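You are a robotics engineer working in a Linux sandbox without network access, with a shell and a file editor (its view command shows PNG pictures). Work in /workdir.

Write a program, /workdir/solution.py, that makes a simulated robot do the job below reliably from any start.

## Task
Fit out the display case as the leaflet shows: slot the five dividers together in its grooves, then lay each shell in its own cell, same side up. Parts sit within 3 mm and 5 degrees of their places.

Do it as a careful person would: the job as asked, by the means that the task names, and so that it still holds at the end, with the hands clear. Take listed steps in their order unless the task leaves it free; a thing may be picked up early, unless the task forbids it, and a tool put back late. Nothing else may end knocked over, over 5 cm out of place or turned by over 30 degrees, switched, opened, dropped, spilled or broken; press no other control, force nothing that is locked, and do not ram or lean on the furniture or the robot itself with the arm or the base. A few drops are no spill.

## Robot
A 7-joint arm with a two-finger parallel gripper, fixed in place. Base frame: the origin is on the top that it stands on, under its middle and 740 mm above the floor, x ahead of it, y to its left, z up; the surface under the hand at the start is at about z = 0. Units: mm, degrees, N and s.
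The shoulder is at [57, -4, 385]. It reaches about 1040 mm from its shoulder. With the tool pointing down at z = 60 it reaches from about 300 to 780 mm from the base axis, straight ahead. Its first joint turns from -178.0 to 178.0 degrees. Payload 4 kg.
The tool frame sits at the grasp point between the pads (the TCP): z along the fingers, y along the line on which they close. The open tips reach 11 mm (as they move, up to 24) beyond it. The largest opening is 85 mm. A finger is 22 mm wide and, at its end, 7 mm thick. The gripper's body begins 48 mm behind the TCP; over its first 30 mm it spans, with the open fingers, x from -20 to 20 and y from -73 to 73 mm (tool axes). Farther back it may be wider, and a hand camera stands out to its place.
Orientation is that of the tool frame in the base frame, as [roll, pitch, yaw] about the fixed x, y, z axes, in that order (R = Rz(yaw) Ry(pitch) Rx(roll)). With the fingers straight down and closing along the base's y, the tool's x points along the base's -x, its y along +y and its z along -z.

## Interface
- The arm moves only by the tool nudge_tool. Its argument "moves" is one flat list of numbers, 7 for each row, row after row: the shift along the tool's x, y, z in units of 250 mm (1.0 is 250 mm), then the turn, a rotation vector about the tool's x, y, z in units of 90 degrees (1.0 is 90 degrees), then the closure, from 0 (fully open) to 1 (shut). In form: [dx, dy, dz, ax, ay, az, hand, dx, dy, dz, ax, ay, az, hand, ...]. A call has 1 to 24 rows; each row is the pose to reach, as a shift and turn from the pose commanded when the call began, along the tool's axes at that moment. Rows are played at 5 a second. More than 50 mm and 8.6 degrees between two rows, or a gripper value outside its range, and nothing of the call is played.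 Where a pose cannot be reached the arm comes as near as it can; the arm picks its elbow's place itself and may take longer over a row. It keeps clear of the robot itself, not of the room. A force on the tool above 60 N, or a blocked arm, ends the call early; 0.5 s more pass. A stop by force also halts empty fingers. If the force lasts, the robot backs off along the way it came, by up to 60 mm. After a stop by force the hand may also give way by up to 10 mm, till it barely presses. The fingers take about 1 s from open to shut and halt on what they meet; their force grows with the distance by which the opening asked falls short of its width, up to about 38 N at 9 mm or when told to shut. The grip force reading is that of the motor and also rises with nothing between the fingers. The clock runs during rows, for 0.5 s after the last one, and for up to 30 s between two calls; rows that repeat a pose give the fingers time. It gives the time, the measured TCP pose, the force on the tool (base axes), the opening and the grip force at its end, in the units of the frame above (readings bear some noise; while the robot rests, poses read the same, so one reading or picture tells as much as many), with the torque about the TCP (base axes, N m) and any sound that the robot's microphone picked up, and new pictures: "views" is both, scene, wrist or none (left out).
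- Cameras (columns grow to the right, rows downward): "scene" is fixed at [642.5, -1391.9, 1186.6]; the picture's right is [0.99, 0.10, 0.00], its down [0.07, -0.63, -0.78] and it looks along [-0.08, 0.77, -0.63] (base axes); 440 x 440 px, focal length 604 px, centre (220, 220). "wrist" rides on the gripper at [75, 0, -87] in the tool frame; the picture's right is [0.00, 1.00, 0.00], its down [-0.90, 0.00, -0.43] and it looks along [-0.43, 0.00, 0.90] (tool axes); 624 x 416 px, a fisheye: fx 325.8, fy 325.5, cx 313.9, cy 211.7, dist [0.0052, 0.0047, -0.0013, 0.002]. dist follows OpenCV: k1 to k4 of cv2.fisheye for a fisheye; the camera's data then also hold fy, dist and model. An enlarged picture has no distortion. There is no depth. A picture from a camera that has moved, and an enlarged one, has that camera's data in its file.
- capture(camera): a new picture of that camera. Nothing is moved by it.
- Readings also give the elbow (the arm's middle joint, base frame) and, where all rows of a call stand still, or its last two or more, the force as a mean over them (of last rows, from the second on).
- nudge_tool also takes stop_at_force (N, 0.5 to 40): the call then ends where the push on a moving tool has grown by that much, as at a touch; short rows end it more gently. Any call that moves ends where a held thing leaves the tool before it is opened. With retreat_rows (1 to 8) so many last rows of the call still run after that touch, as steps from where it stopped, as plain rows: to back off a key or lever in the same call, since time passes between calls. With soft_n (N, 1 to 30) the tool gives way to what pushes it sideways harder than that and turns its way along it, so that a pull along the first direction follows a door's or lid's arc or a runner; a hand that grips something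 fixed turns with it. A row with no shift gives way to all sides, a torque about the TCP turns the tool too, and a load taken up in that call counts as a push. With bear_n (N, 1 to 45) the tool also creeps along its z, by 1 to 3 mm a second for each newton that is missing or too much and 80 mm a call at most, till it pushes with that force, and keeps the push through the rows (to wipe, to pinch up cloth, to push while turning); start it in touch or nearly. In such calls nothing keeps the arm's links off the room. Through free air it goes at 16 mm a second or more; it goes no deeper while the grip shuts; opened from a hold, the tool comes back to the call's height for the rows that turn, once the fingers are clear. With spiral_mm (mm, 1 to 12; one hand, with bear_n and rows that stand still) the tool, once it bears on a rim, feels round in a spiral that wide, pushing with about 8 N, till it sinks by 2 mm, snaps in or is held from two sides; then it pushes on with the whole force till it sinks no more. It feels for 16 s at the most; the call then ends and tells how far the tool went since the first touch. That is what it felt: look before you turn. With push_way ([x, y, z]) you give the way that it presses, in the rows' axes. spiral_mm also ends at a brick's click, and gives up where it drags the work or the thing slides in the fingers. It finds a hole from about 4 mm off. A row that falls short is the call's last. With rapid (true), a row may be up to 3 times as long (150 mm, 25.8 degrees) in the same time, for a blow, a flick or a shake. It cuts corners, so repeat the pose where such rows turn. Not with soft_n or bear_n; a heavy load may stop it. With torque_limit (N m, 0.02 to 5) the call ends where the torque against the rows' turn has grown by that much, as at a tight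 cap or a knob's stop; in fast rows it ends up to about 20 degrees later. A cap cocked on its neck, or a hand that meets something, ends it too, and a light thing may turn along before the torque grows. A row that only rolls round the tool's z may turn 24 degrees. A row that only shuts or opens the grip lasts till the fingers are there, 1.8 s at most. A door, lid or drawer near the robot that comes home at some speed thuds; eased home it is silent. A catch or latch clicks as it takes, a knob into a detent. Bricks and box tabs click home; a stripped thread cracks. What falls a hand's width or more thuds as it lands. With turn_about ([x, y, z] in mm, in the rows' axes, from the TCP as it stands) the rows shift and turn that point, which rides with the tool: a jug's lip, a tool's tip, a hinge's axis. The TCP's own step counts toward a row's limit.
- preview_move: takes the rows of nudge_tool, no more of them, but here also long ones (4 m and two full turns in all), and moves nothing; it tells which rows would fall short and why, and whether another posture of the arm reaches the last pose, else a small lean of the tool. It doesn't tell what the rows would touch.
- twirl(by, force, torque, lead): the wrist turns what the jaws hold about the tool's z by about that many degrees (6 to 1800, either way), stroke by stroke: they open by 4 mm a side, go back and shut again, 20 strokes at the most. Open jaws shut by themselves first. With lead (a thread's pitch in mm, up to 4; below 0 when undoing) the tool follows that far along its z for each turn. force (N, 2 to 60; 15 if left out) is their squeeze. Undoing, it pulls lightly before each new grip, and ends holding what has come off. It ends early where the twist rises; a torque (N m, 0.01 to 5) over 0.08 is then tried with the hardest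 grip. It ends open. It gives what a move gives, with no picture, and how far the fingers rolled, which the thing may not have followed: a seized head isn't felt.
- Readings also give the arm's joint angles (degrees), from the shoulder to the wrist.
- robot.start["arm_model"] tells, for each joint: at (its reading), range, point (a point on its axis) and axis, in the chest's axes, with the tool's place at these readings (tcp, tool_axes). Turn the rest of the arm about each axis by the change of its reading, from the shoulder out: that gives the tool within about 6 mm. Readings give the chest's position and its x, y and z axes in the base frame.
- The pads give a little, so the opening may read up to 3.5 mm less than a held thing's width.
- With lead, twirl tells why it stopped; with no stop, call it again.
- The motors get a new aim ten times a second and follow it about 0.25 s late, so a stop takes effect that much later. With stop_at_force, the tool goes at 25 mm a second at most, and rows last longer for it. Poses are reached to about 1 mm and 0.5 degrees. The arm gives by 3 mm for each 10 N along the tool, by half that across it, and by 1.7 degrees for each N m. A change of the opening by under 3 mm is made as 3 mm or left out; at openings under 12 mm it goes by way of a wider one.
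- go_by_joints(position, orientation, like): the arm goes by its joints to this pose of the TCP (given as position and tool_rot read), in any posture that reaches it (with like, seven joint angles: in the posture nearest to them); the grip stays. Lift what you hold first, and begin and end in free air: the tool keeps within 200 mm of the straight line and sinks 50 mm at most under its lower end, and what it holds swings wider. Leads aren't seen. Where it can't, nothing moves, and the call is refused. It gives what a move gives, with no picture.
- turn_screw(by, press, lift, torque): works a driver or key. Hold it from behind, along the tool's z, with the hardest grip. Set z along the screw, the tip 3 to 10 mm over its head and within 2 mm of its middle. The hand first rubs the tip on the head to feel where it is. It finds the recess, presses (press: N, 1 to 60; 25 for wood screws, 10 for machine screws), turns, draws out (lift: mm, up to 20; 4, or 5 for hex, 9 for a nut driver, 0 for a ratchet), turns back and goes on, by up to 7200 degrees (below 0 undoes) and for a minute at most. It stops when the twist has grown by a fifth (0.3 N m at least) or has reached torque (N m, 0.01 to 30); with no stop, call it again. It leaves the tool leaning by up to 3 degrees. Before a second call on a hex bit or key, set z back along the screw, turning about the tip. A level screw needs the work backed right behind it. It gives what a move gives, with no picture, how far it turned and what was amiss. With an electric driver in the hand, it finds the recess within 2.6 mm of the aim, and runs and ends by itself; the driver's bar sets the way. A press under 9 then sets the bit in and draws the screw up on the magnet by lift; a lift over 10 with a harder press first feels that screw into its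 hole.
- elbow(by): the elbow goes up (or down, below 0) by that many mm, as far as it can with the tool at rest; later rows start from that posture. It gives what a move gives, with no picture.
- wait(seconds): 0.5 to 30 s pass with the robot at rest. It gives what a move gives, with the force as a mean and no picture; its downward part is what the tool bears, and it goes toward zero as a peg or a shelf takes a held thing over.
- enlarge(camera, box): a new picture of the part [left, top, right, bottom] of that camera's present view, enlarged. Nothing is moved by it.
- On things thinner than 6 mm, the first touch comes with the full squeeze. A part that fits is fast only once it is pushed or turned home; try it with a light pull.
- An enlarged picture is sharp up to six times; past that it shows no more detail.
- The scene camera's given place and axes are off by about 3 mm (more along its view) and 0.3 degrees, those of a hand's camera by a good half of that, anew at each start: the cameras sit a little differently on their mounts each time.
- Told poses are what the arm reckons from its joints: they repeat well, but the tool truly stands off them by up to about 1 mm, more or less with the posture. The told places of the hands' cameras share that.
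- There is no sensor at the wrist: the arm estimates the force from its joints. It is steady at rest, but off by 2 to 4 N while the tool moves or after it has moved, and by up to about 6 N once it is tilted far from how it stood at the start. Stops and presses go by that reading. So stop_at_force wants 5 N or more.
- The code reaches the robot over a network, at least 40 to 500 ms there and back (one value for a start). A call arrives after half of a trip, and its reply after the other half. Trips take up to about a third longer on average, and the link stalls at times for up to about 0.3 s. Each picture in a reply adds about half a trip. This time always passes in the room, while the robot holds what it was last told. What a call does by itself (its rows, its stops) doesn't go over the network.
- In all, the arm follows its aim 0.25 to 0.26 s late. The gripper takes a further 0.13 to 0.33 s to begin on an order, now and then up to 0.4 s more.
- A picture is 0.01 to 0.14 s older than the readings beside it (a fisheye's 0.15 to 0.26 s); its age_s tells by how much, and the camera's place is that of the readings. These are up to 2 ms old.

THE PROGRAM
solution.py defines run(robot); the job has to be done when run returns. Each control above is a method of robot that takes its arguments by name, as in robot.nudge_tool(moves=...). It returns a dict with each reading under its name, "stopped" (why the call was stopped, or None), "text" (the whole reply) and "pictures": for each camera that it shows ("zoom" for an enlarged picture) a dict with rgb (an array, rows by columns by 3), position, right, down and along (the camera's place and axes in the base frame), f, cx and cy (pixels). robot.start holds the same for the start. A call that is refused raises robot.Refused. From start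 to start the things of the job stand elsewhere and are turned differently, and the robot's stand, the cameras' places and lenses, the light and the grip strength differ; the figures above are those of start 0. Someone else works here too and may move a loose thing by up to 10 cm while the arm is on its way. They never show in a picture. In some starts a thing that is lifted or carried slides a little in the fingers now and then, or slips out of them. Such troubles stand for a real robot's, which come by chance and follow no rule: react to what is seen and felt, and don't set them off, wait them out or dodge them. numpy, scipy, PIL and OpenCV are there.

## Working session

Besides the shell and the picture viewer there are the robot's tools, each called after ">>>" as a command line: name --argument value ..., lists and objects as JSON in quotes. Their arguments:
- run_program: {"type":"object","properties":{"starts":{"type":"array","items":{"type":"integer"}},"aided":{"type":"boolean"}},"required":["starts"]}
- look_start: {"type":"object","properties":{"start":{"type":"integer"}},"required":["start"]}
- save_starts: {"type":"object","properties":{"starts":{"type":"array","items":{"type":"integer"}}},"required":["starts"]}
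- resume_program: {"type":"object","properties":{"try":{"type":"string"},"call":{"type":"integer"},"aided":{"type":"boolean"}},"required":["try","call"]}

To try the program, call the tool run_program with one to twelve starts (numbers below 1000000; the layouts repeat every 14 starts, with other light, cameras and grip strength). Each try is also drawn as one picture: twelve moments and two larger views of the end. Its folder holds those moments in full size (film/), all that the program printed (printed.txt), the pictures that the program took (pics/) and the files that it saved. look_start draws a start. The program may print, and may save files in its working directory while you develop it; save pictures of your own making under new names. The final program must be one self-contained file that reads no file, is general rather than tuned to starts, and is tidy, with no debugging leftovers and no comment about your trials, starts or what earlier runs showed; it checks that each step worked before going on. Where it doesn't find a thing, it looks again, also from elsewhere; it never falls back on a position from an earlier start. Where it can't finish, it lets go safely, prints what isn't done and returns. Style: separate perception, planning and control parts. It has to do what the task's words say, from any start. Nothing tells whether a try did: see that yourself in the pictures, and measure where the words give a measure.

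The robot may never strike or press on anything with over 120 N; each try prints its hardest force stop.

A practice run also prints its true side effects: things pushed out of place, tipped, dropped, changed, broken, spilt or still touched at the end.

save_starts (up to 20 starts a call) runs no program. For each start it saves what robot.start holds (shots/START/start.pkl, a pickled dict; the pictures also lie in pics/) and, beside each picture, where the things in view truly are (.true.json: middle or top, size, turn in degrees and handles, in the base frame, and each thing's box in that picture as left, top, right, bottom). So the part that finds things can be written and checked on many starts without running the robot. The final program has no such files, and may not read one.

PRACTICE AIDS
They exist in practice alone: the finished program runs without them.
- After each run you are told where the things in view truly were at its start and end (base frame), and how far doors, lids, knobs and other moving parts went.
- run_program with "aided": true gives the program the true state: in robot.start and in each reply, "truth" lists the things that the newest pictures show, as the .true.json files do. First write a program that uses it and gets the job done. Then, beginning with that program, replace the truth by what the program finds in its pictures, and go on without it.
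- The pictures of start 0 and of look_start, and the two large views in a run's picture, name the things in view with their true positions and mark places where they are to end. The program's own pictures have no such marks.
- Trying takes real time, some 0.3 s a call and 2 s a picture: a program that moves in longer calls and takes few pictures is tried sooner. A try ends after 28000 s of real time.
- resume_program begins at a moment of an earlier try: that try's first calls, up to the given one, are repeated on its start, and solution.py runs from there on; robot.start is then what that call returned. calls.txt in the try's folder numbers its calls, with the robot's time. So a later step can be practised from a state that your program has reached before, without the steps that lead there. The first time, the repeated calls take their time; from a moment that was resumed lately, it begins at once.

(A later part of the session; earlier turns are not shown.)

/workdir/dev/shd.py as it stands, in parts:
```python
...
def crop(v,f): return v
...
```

```bash
cd /workdir; for s in $(seq 613 624); do echo "== $s"; cat runs/055_start$s/printed.txt; ls runs/055_start$s/pics/*.png | tail -3 | tr '\n' ' '; echo; done; sed -n 2135,2472p solution.py
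```

```text
== 613
back long divider: it didn't go into its grooves
done
runs/055_start613/pics/716_zoom.png runs/055_start613/pics/719_wrist.png runs/055_start613/pics/720_zoom.png 
== 614
teal turban: the fingers missed it
done
runs/055_start614/pics/726_zoom.png runs/055_start614/pics/730_wrist.png runs/055_start614/pics/731_zoom.png 
== 615
front long divider: the arm stopped on its way
done
runs/055_start615/pics/737_zoom.png runs/055_start615/pics/740_wrist.png runs/055_start615/pics/741_zoom.png 
== 616
done
runs/055_start616/pics/681_zoom.png runs/055_start616/pics/684_wrist.png runs/055_start616/pics/685_zoom.png 
== 617
white cockle: the fingers met something on their way down
done
runs/055_start617/pics/654_zoom.png runs/055_start617/pics/657_wrist.png runs/055_start617/pics/658_zoom.png 
== 618
right short divider: the arm can't get down to it
done
runs/055_start618/pics/699_zoom.png runs/055_start618/pics/702_wrist.png runs/055_start618/pics/703_zoom.png 
== 619
blue mussel: the fingers missed it
orange whelk: the fingers met something on their way down
done
runs/055_start619/pics/748_zoom.png runs/055_start619/pics/751_wrist.png runs/055_start619/pics/752_zoom.png 
== 620
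back long divider: the arm stopped on its way
back long divider: the arm stopped on its way
back long divider: the arm stopped on its way
front long divider: the arm stopped on its way
yellow clam: the fingers missed it
done
runs/055_start620/pics/884_zoom.png runs/055_start620/pics/887_wrist.png runs/055_start620/pics/888_zoom.png 
== 621
done
runs/055_start621/pics/676_zoom.png runs/055_start621/pics/679_wrist.png runs/055_start621/pics/680_zoom.png 
== 622
right short divider: the arm can't get down to it
done
runs/055_start622/pics/698_zoom.png runs/055_start622/pics/701_wrist.png runs/055_start622/pics/702_zoom.png 
== 623
red scallop: the fingers met something on their way down
done
runs/055_start623/pics/683_zoom.png runs/055_start623/pics/686_wrist.png runs/055_start623/pics/687_zoom.png 
== 624
done
runs/055_start624/pics/613_zoom.png runs/055_start624/pics/616_wrist.png runs/055_start624/pics/617_zoom.png 
# Errors (shift, turn) that pass right after a shell is laid, and in a later check.
AIMED, PASSABLE = (1.5, 2.2), (2.2, 3.5)


class ShellLayer:
    """Lays the shells in their cells.

    `laid` holds those last seen or let go there, `loose` the frames of the others.
    `yaws` keeps track of how each is turned, since one that looks the same from several sides doesn't show it.
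    `fallen` holds those that may lie on a wrong side, `portraits` how each looked at first.
    """

    def __init__(self, bench):
        self.bench, self.arm = bench, bench.arm
        self.laid, self.loose, self.yaws = set(), {}, {}
        self.fallen, self.portraits = set(), {}
        self.in_hand, self.carried, self.rolls = False, 0, Counter()

    def lay_all(self):
        """Goes over all shells until a round finds each in its place; gives those that are not."""
        self._start_afresh()
        for tolerance in (AIMED, PASSABLE, PASSABLE, PASSABLE):
            before = self.carried
            astray = [shell for shell in SHELLS if not self._lay(shell, tolerance)]
            if self.carried == before:
                break
        return astray

    def _lay(self, shell, tolerance):
        """Looks at the shell and moves it until it lies in its place."""
        let_go = None
        for tries_left in range(5, -1, -1):
            try:
                frame = self._turn_back(shell) if shell in self.fallen else self._locate(shell, self._inspect)
                goal = self._goal(shell)
                shift, twist = np.linalg.norm(frame.at - goal.at), abs(wrap(frame.yaw - goal.yaw))
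                limit = tolerance if tries_left > 1 else PASSABLE
                if shift < limit[0] and twist < limit[1]:
                    return True
                if tries_left == 0 or self._cell_is_taken(shell):
                    return False
                if let_go and shift < 6.0 and twist < 20.0:
                    let_go = self._nudge(shell, frame, let_go)
                else:
                    let_go = self._move(shell, frame)
            except Failure as failure:
                let_go = None
                self._recover(shell, failure)
        return False

    def _recover(self, shell, failure):
        print(f"{shell.name}: {failure}")
        if self.in_hand or self.rolls[shell]:
            self.fallen.add(shell)
        self.in_hand = False
        self._start_afresh()

    def _start_afresh(self):
        try:
            self.bench.set_down_load()
            self.bench.go_to_hub(self.bench.case.yaw - 90.0)
            self.arm.open_to(FULL_OPENING)
            self.bench.overview()
        except Failure as failure:
            print(f"looking again: {failure}")

    def _goal(self, shell):
        return self.bench.case * shell.cell

    def _in_cell(self, shell, point):
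        return np.abs(self._goal(shell).local(point)[:2]).max() < CELL_PITCH / 2

    def _note(self, shell, frame):
        """Records where a shell lies; None if that is not known."""
        self.laid.discard(shell)
        self.loose.pop(shell, None)
        if frame is not None and self._in_cell(shell, frame.at):
            self.laid.add(shell)
        elif frame is not None:
            self.loose[shell] = frame

    def _note_let_go(self, shell, frame):
        self.yaws[shell] = frame.yaw
        self._note(shell, Pose.flat(*frame.at[:2], frame.yaw, shell.level))

    def _cell_is_taken(self, shell):
        return any(other in self.fallen or self._inspect(other, frame.at) for other, frame in list(self.loose.items())
                   if other is not shell and self._in_cell(shell, frame.at))

    def _obstacles(self, shell):
        others = [frame.world(other.outline[0]) for other, frame in self.loose.items() if other is not shell]
        return np.vstack([self.bench.obstacles(), *others])

    def _resting(self, shell, point):
        return np.array([*point[:2], self.bench.floor_at(point) + shell.height / 2])

    def _inspect(self, shell, point):
        """The shell's exact frame if it lies at `point`, else None. In the case, the view also gives the case's."""
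        bench, point = self.bench, self._resting(shell, point)
        view = bench.look_down_at(point, INSPECTION_HEIGHT)
        if np.all(np.abs(bench.case.local(point)[:2]) < CASE_INSIDE) and not bench.refit_case(view, 1.5):
            raise Failure("the case is not where it was")
        view = self.arm.look_closer(view, point, 36.0)
        frame = fit_shell(view, shell, bench.felt, point)
        if frame is not None and self._lies_right(shell, view, frame):
            known = self.yaws.get(shell, bench.case.yaw)
            self.yaws[shell] = known + wrap(frame.yaw - known, shell.period)
            frame = Pose(frame.at, turn("z", self.yaws[shell]))
        else:
            frame = None
        self._note(shell, frame)
        return frame

    def _lies_right(self, shell, view, frame):
        portrait = self.portraits.setdefault(shell, markings(view, shell, frame))
        return shell not in self.fallen or is_same_side_up(portrait, view, shell, frame)

    def _trace(self, shell, point):
        """The outline of a fallen shell if it lies about `point`, on whatever side; else None."""
        for _ in range(2):
            view, centre = self.bench.look_down_at(point, INSPECTION_HEIGHT), self._resting(shell, point)
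            outline = trace_shell(self.arm.look_closer(view, centre, 50.0), shell, self.bench.felt, centre)
            if outline is None:
                return None
            point = outline.mean(axis=0)
            if np.linalg.norm(point - centre) < 12.0:
                break
        known = cKDTree(np.vstack([self._others(shell), self.bench.obstacles()])[:, :2])
        return outline if known.query(point[:2])[0] > 6.0 else None

    def _others(self, shell):
        """Points on the middles of the other shells."""
        frames = {**self.loose, **{other: self._goal(other) for other in self.laid}}
        return np.vstack([np.zeros(3)] + [frame.world(0.5 * other.outline[0])
                                          for other, frame in frames.items() if other is not shell])

    def _locate(self, shell, examine):
        """Looks where the shell was, then round there, then over the tray, the case and the table before them."""
        bench = self.bench
        last = self._goal(shell) if shell in self.laid else self.loose.get(shell)
        if last is not None:
            found = examine(shell, last.at)
            if found is not None:
                return found
            bench.overview()
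        places = [bench.tray.at, bench.case.at] + [bench.case.world([u, -200.0, 0.0]) for u in (250.0, 50.0)]
        avoid = bench.obstacles()
        for centre in ([last.at] if last else []) + places:
            view = bench.look_down_at(centre, SEARCH_HEIGHT)
            for _ in range(2):
                rough = self._search(view, centre, shell, avoid)
                if rough is None:
                    break
                found = examine(shell, rough.at)
                if found is not None:
                    return found
                avoid = np.vstack([avoid, rough.world(0.5 * shell.outline[0])])
        self.fallen.add(shell)
        raise Failure("it is nowhere to be seen")

    def _search(self, view, centre, shell, avoid):
        """The best match of the shell in a wide view, or None. Other shells that show clearly are noted on the way."""
        sought, least = SHELLS, 0.25
        if shell in self.fallen:
            sought, least, avoid = [shell], 0.12, np.vstack([avoid, self._others(shell)])
        found = find_shells(view, sought, self.bench.felt, centre, self.bench.leaflet, avoid)
        for other, (score, frame) in found.items():
            if other is not shell and other not in self.laid and score > (0.5 if other in self.loose else 0.36):
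                self._note(other, frame)
        score, frame = found[shell]
        return frame if score > least else None

    def _turn_back(self, shell):
        """Rolls a fallen shell over on the open table until it lies the same side up as before; gives its frame."""
        while True:
            outline = self._locate(shell, self._trace)
            middle = outline.mean(axis=0)
            frame = self._inspect(shell, middle)
            if frame is not None:
                self.fallen.remove(shell)
                return frame
            self._note(shell, Pose(middle))
            if self.rolls[shell] == MOST_ROLLS:
                raise Failure("it won't come to lie the right side up")
            self.rolls[shell] += 1
            if is_in_the_open(middle, self.bench.case):
                grip = self._outline_grip(shell, outline, rolling_stances(outline, self.rolls[shell]))
                lean = ROLLED_LEAN
            else:
                grip = self._outline_grip(shell, outline, firm_stances(outline))
                lean = grip.hand.lean
            try:
                self._bring_into_the_open(shell, grip, lean)
            except Failure as failure:
                self._recover(shell, failure)

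    def _outline_grip(self, shell, outline, stances):
        self.arm.raise_elbow()
        floor = self.bench.floor_at(outline.mean(axis=0))
        for grip in islice(outline_grips(outline, floor, stances, self.bench.leaflet, self._obstacles(shell)), 60):
            if self.arm.can_reach([grip.hand.raised(SHELL_LIFT), grip.hand]):
                return grip
        raise Failure("no grip is in reach")

    def _bring_into_the_open(self, shell, grip, lean):
        """Lays the shell on the table before the case; it is rolled by as much as `lean` differs from the grip's."""
        arm, bench = self.arm, self.bench
        self._pick(shell, WORLD, grip)
        arm.travel([arm.aim.raised(SHELL_LIFT)], 12.0)
        bench.go_to_hub(bench.case.yaw - 45.0)
        hands = hands_in_the_open(bench.case, lean, grip.width)
        hand = next((each for each in hands if arm.can_reach([each.raised(CLEAR_HEIGHT), each])), None)
        if hand is None:
            raise Failure("the table before the case is out of reach")
        self._note_let_go(shell, hand * grip.hand.inverse() * Pose.flat(*grip.hand.at[:2], self.yaws.get(shell, 0.0)))
        arm.travel([hand.raised(CLEAR_HEIGHT), hand.raised(30.0)])
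        arm.touch_down(hand, 25.0, 0.0)
        self._release(arm.opening + 14.0)
        arm.travel([hand.raised(CLEAR_HEIGHT)], 20.0)
        bench.park()

    def _move(self, shell, frame):
        """Brings the shell into its cell, or else to a place from where that can be done."""
        self.arm.raise_elbow()
        goal, outline = self._goal(shell), frame.world(shell.outline[0])
        for grip in islice(shell_grips(shell, frame, goal, self.bench.leaflet, self._obstacles(shell)), 30):
            pick, place = frame * grip.hand, goal * grip.hand
            above = pick.raised(SHELL_LIFT)
            if self.arm.can_reach([above, pick, above, place.raised(SHELL_LIFT), place]):
                return self._carry(shell, frame, grip)
        grip = self._outline_grip(shell, outline, firm_stances(outline))
        self._bring_into_the_open(shell, grip, grip.hand.lean)
        return None

    def _carry(self, shell, frame, grip):
        """Brings the shell into its cell; gives the grip as it stood in the room on letting go."""
        arm, bench = self.arm, self.bench
        self._pick(shell, frame, grip)
        try:
            arm.travel([arm.aim.raised(SHELL_LIFT)], 12.0)
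            for _ in range(3):
                arm.travel([(self._goal(shell) * grip.hand).raised(SHELL_LIFT)])
                if bench.refit_case(arm.look(), 1.5):
                    hand = self._goal(shell) * grip.hand
                    arm.travel([hand.raised(SHELL_CLEARANCE)])
                    return self._set_down(shell, hand, grip)
                bench.overview()
            raise Failure("the case keeps moving")
        except Failure:
            self._put_aside(shell, frame, grip)
            raise

    def _nudge(self, shell, frame, let_go):
        """Lifts the shell just off the floor of its cell and moves it by its error."""
        grip, goal = plan_nudge(frame, self._goal(shell), let_go, self._obstacles(shell))
        self._pick(shell, frame, grip)
        hand = goal * grip.hand
        self.arm.travel([self.arm.aim.raised(NUDGE_LIFT), hand.raised(NUDGE_LIFT)], 4.0)
        return self._set_down(shell, hand, grip)

    def _opening(self, shell, hand, width):
        return room_to_open(hand, width, self._obstacles(shell)) or width + 2.0

    def _pick(self, shell, frame, grip):
        arm, hand = self.arm, frame * grip.hand
        arm.open_to(self._opening(shell, hand, grip.width))
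        arm.travel([hand.raised(SHELL_LIFT), hand.raised(SHELL_CLEARANCE)])
        if not arm.lower_to(hand, 3.0):
            self._note(shell, None)
            raise Failure("the fingers met something on their way down")
        arm.open_to(grip.width - SQUEEZE)
        self.carried += 1
        if not arm.is_holding:
            raise Failure("the fingers missed it")
        self.in_hand = True

    def _release(self, opening):
        self.arm.open_to(opening)
        self.in_hand = False

    def _set_down(self, shell, hand, grip):
        arm = self.arm
        arm.lower_to(hand.raised(-0.5), 2.0, 6.0)
        if not arm.is_holding:
            raise Failure("it has slipped out of the fingers")
        if arm.pose.at[2] > hand.at[2] + 10.0:
            raise Failure("it met something on its way down")
        let_go = ShellGrip(Pose([*arm.pose.at[:2], hand.at[2]], hand.axes), grip.width)
        self._note_let_go(shell, hand * grip.hand.inverse())
        self._release(min(self._opening(shell, hand, grip.width), grip.width + 7.0))
        arm.travel([hand.raised(SHELL_LIFT)], 12.0)
        if arm.force[2] < -CASE_PULL and not self.bench.refit_case(arm.look(), 1.5):
            if arm.lower_to(hand, 6.0, 12.0):
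                arm.open_to(grip.width - SQUEEZE)
            raise Failure("the fingers have jammed in its cell")
        return let_go

    def _put_aside(self, shell, frame, grip):
        """Lays a held shell down at `frame`; one that has fallen is to be sought below the hand."""
        arm, hand = self.arm, frame * grip.hand
        if arm.is_holding:
            arm.rise_to(hand.at[2] + SHELL_LIFT)
            arm.travel([hand.raised(SHELL_LIFT), hand.raised(SHELL_CLEARANCE)])
            self._set_down(shell, hand, grip)
        else:
            self._note_let_go(shell, arm.pose * grip.hand.inverse())


# ---------------------------------------------------------------------------------------------
# The job
# ---------------------------------------------------------------------------------------------

def fit_out(bench, undone):
    """Does the job, striking each finished part from the list `undone`."""
    bench.survey()
    for divider in DIVIDERS:
        if not DividerFitter(bench, divider).fit():
            return
        undone.remove(divider.name)
    if not press_crossings(bench):
        undone.append("pressing the dividers flush")
    astray = ShellLayer(bench).lay_all()
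    for shell in set(SHELLS) - set(astray):
        undone.remove(shell.name)


def run(robot):
    bench = Bench(Arm(robot))
    undone = [part.name for part in DIVIDERS + SHELLS]
    try:
        fit_out(bench, undone)
    except (Failure, robot.Refused) as failure:
        print(f"giving up: {failure}")
    finally:
        with suppress(robot.Refused):
            bench.set_down_load()
            bench.arm.rise_to(PARKING_HEIGHT)
    print("not done: " + ", ".join(undone) if undone else "done")
```

View /workdir/runs/055_start615/film.png

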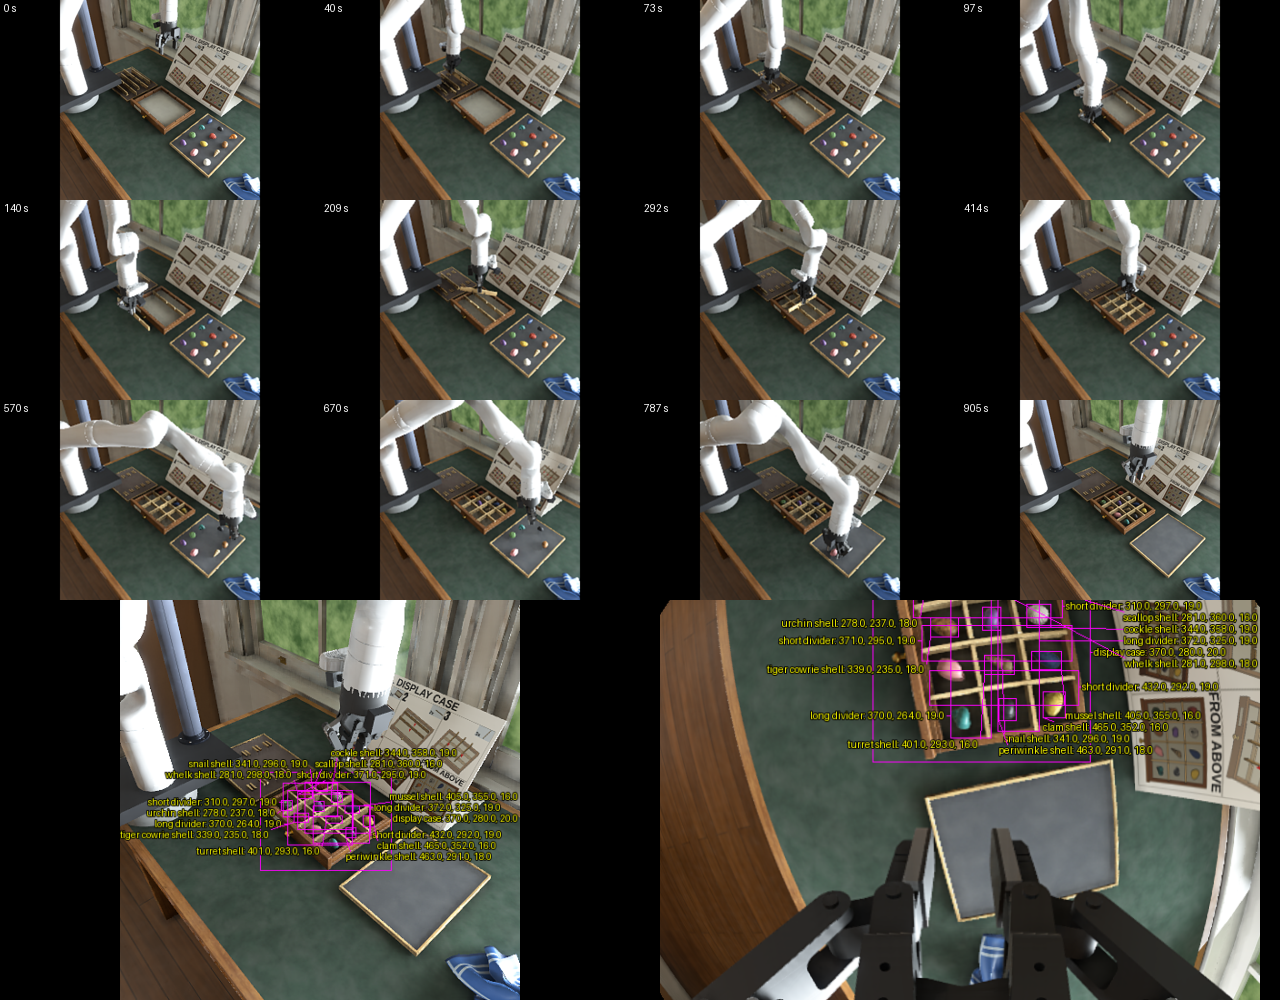

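```bash
cd /workdir; python3 -c "
from PIL import Image, ImageDraw
import glob
W=Image.new('RGB',(4*480,3*400))
for k,s in enumerate(range(613,625)):
    f=sorted(glob.glob(f'runs/055_start{s}/pics/*_wrist.png'))[-1]
    im=Image.open(f).convert('RGB').crop((72,0,552,400))
    ImageDraw.Draw(im).text((5,5),str(s),fill=(255,255,0))
    W.paste(im,((k%4)*480,(k//4)*400))
W.save('dev/v055_all.png')
"; sed -n 40,130p runs/055_start615/calls.txt | tr '\n' ';'
```

```text
40 52.2 s capture;41 53.5 s nudge_tool;42 54.3 s nudge_tool;43 54.4 s capture;44 56.3 s nudge_tool;45 57.7 s nudge_tool;46 59.3 s nudge_tool;47 59.4 s capture;48 59.6 s preview_move;49 61.0 s nudge_tool;50 61.9 s elbow;51 63.2 s nudge_tool;52 63.4 s preview_move;53 63.5 s preview_move;54 63.5 s preview_move;55 63.6 s preview_move;56 63.8 s preview_move;57 63.9 s preview_move;58 65.9 s nudge_tool;59 66.0 s capture;60 67.5 s nudge_tool;61 67.6 s capture;62 68.5 s nudge_tool;63 70.2 s nudge_tool;64 72.0 s nudge_tool;65 73.4 s nudge_tool;66 74.8 s nudge_tool;67 77.1 s elbow;68 77.2 s preview_move;69 79.7 s nudge_tool;70 79.8 s capture;71 81.1 s nudge_tool;72 83.1 s nudge_tool;73 84.0 s nudge_tool;74 85.7 s nudge_tool;75 87.3 s nudge_tool;76 87.4 s preview_move;77 89.0 s nudge_tool;78 89.9 s elbow;79 91.1 s nudge_tool;80 91.2 s preview_move;81 92.6 s nudge_tool;82 92.7 s capture;83 94.2 s nudge_tool;84 94.3 s capture;85 95.2 s nudge_tool;86 96.9 s nudge_tool;87 98.7 s nudge_tool;88 100.4 s nudge_tool;89 101.4 s nudge_tool;90 101.5 s preview_move;91 104.7 s nudge_tool;92 105.6 s elbow;93 108.1 s nudge_tool;94 108.2 s preview_move;95 110.0 s nudge_tool;96 110.1 s capture;97 110.8 s preview_move;98 113.8 s nudge_tool;99 113.9 s capture;100 114.8 s preview_move;101 116.2 s nudge_tool;102 116.3 s capture;103 116.5 s preview_move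;104 117.9 s nudge_tool;105 118.0 s capture;106 118.3 s preview_move;107 119.7 s nudge_tool;108 119.8 s capture;109 120.6 s preview_move;110 123.6 s nudge_tool;111 124.5 s elbow;112 124.7 s preview_move;113 126.7 s nudge_tool;114 130.5 s nudge_tool;115 132.5 s nudge_tool;116 134.3 s nudge_tool;117 135.7 s nudge_tool;118 137.1 s nudge_tool;119 138.3 s elbow;120 138.4 s preview_move;121 139.4 s nudge_tool;122 139.5 s capture;123 140.8 s nudge_tool;124 142.7 s nudge_tool;125 143.5 s nudge_tool;126 145.1 s nudge_tool;127 146.7 s nudge_tool;128 146.8 s preview_move;129 152.2 s nudge_tool;130 152.9 s nudge_tool;
```

View /workdir/dev/v055_all.png

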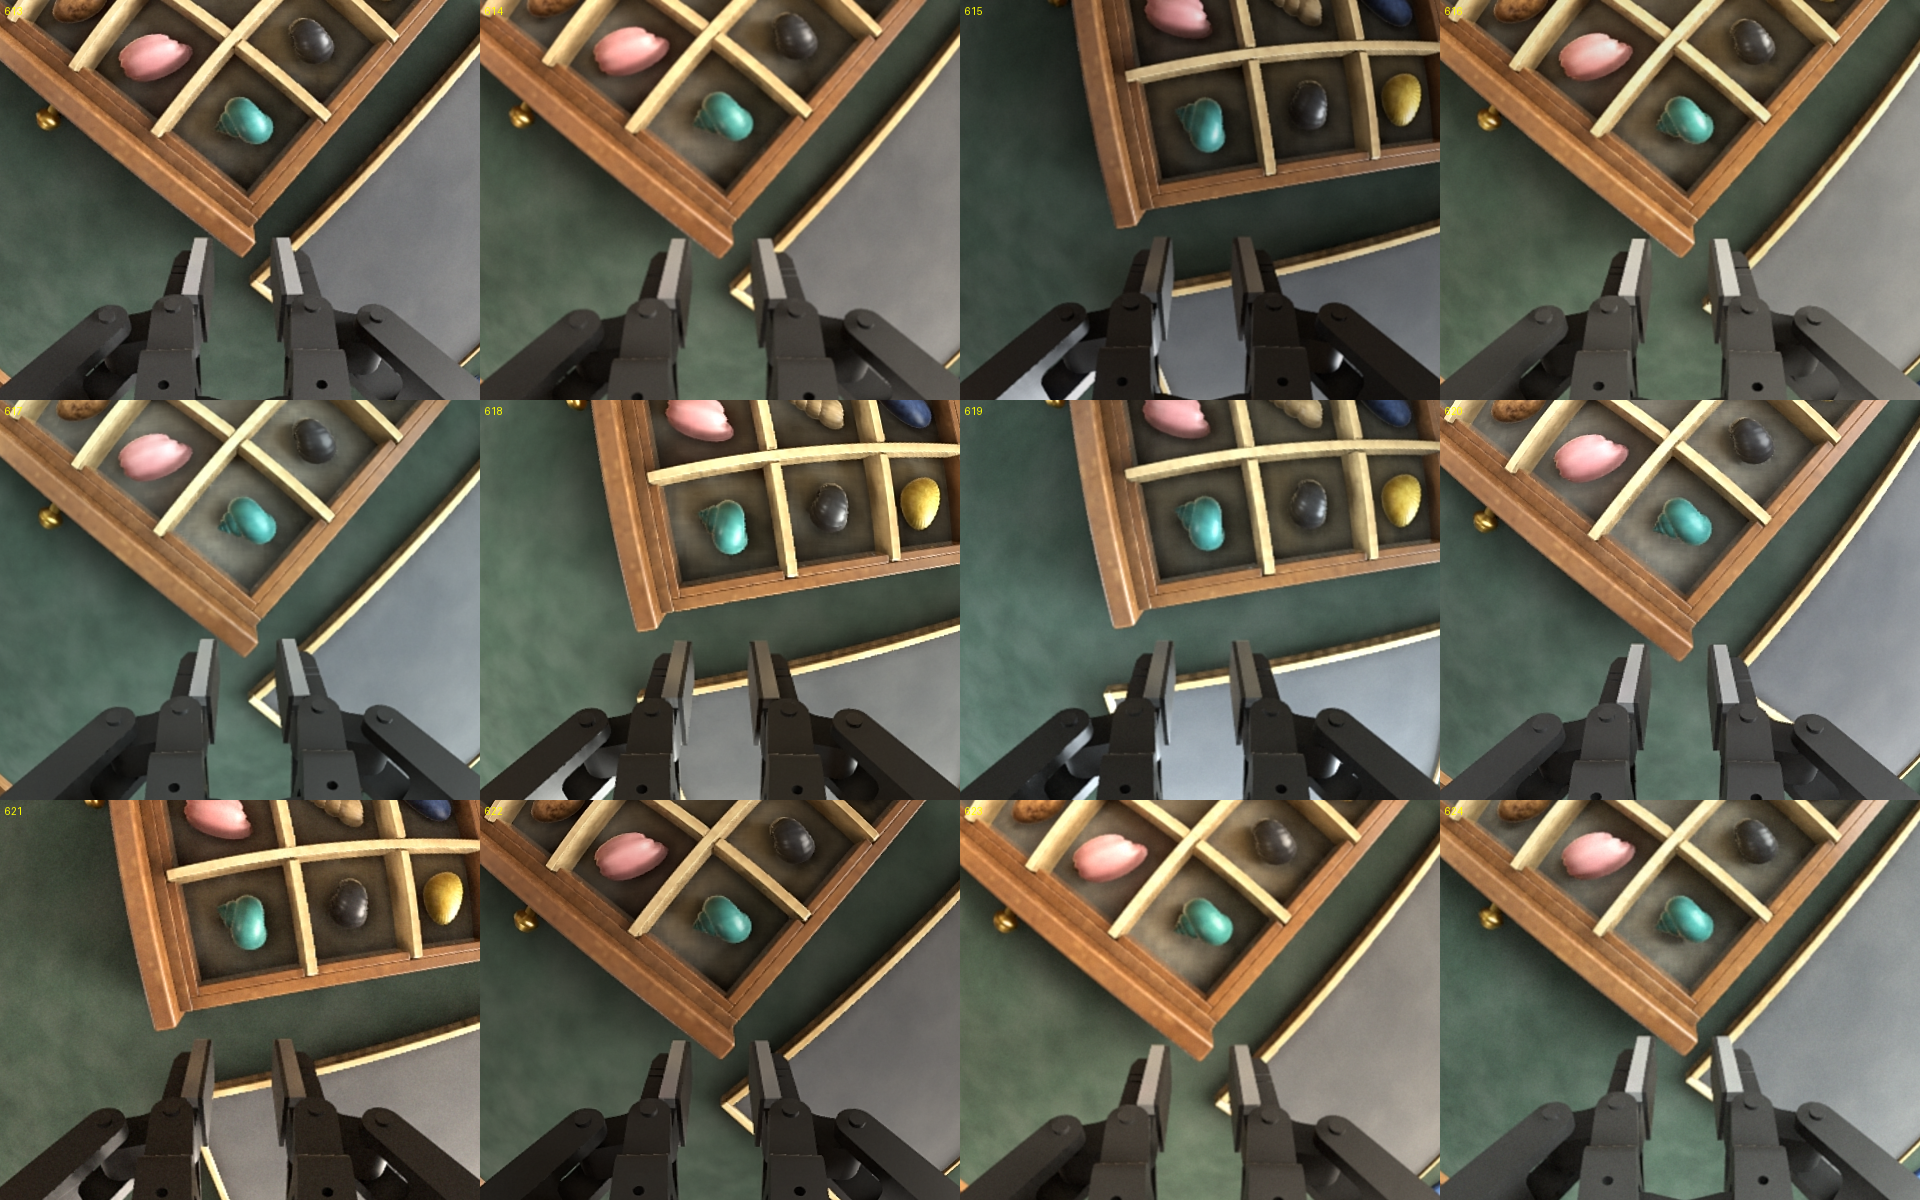

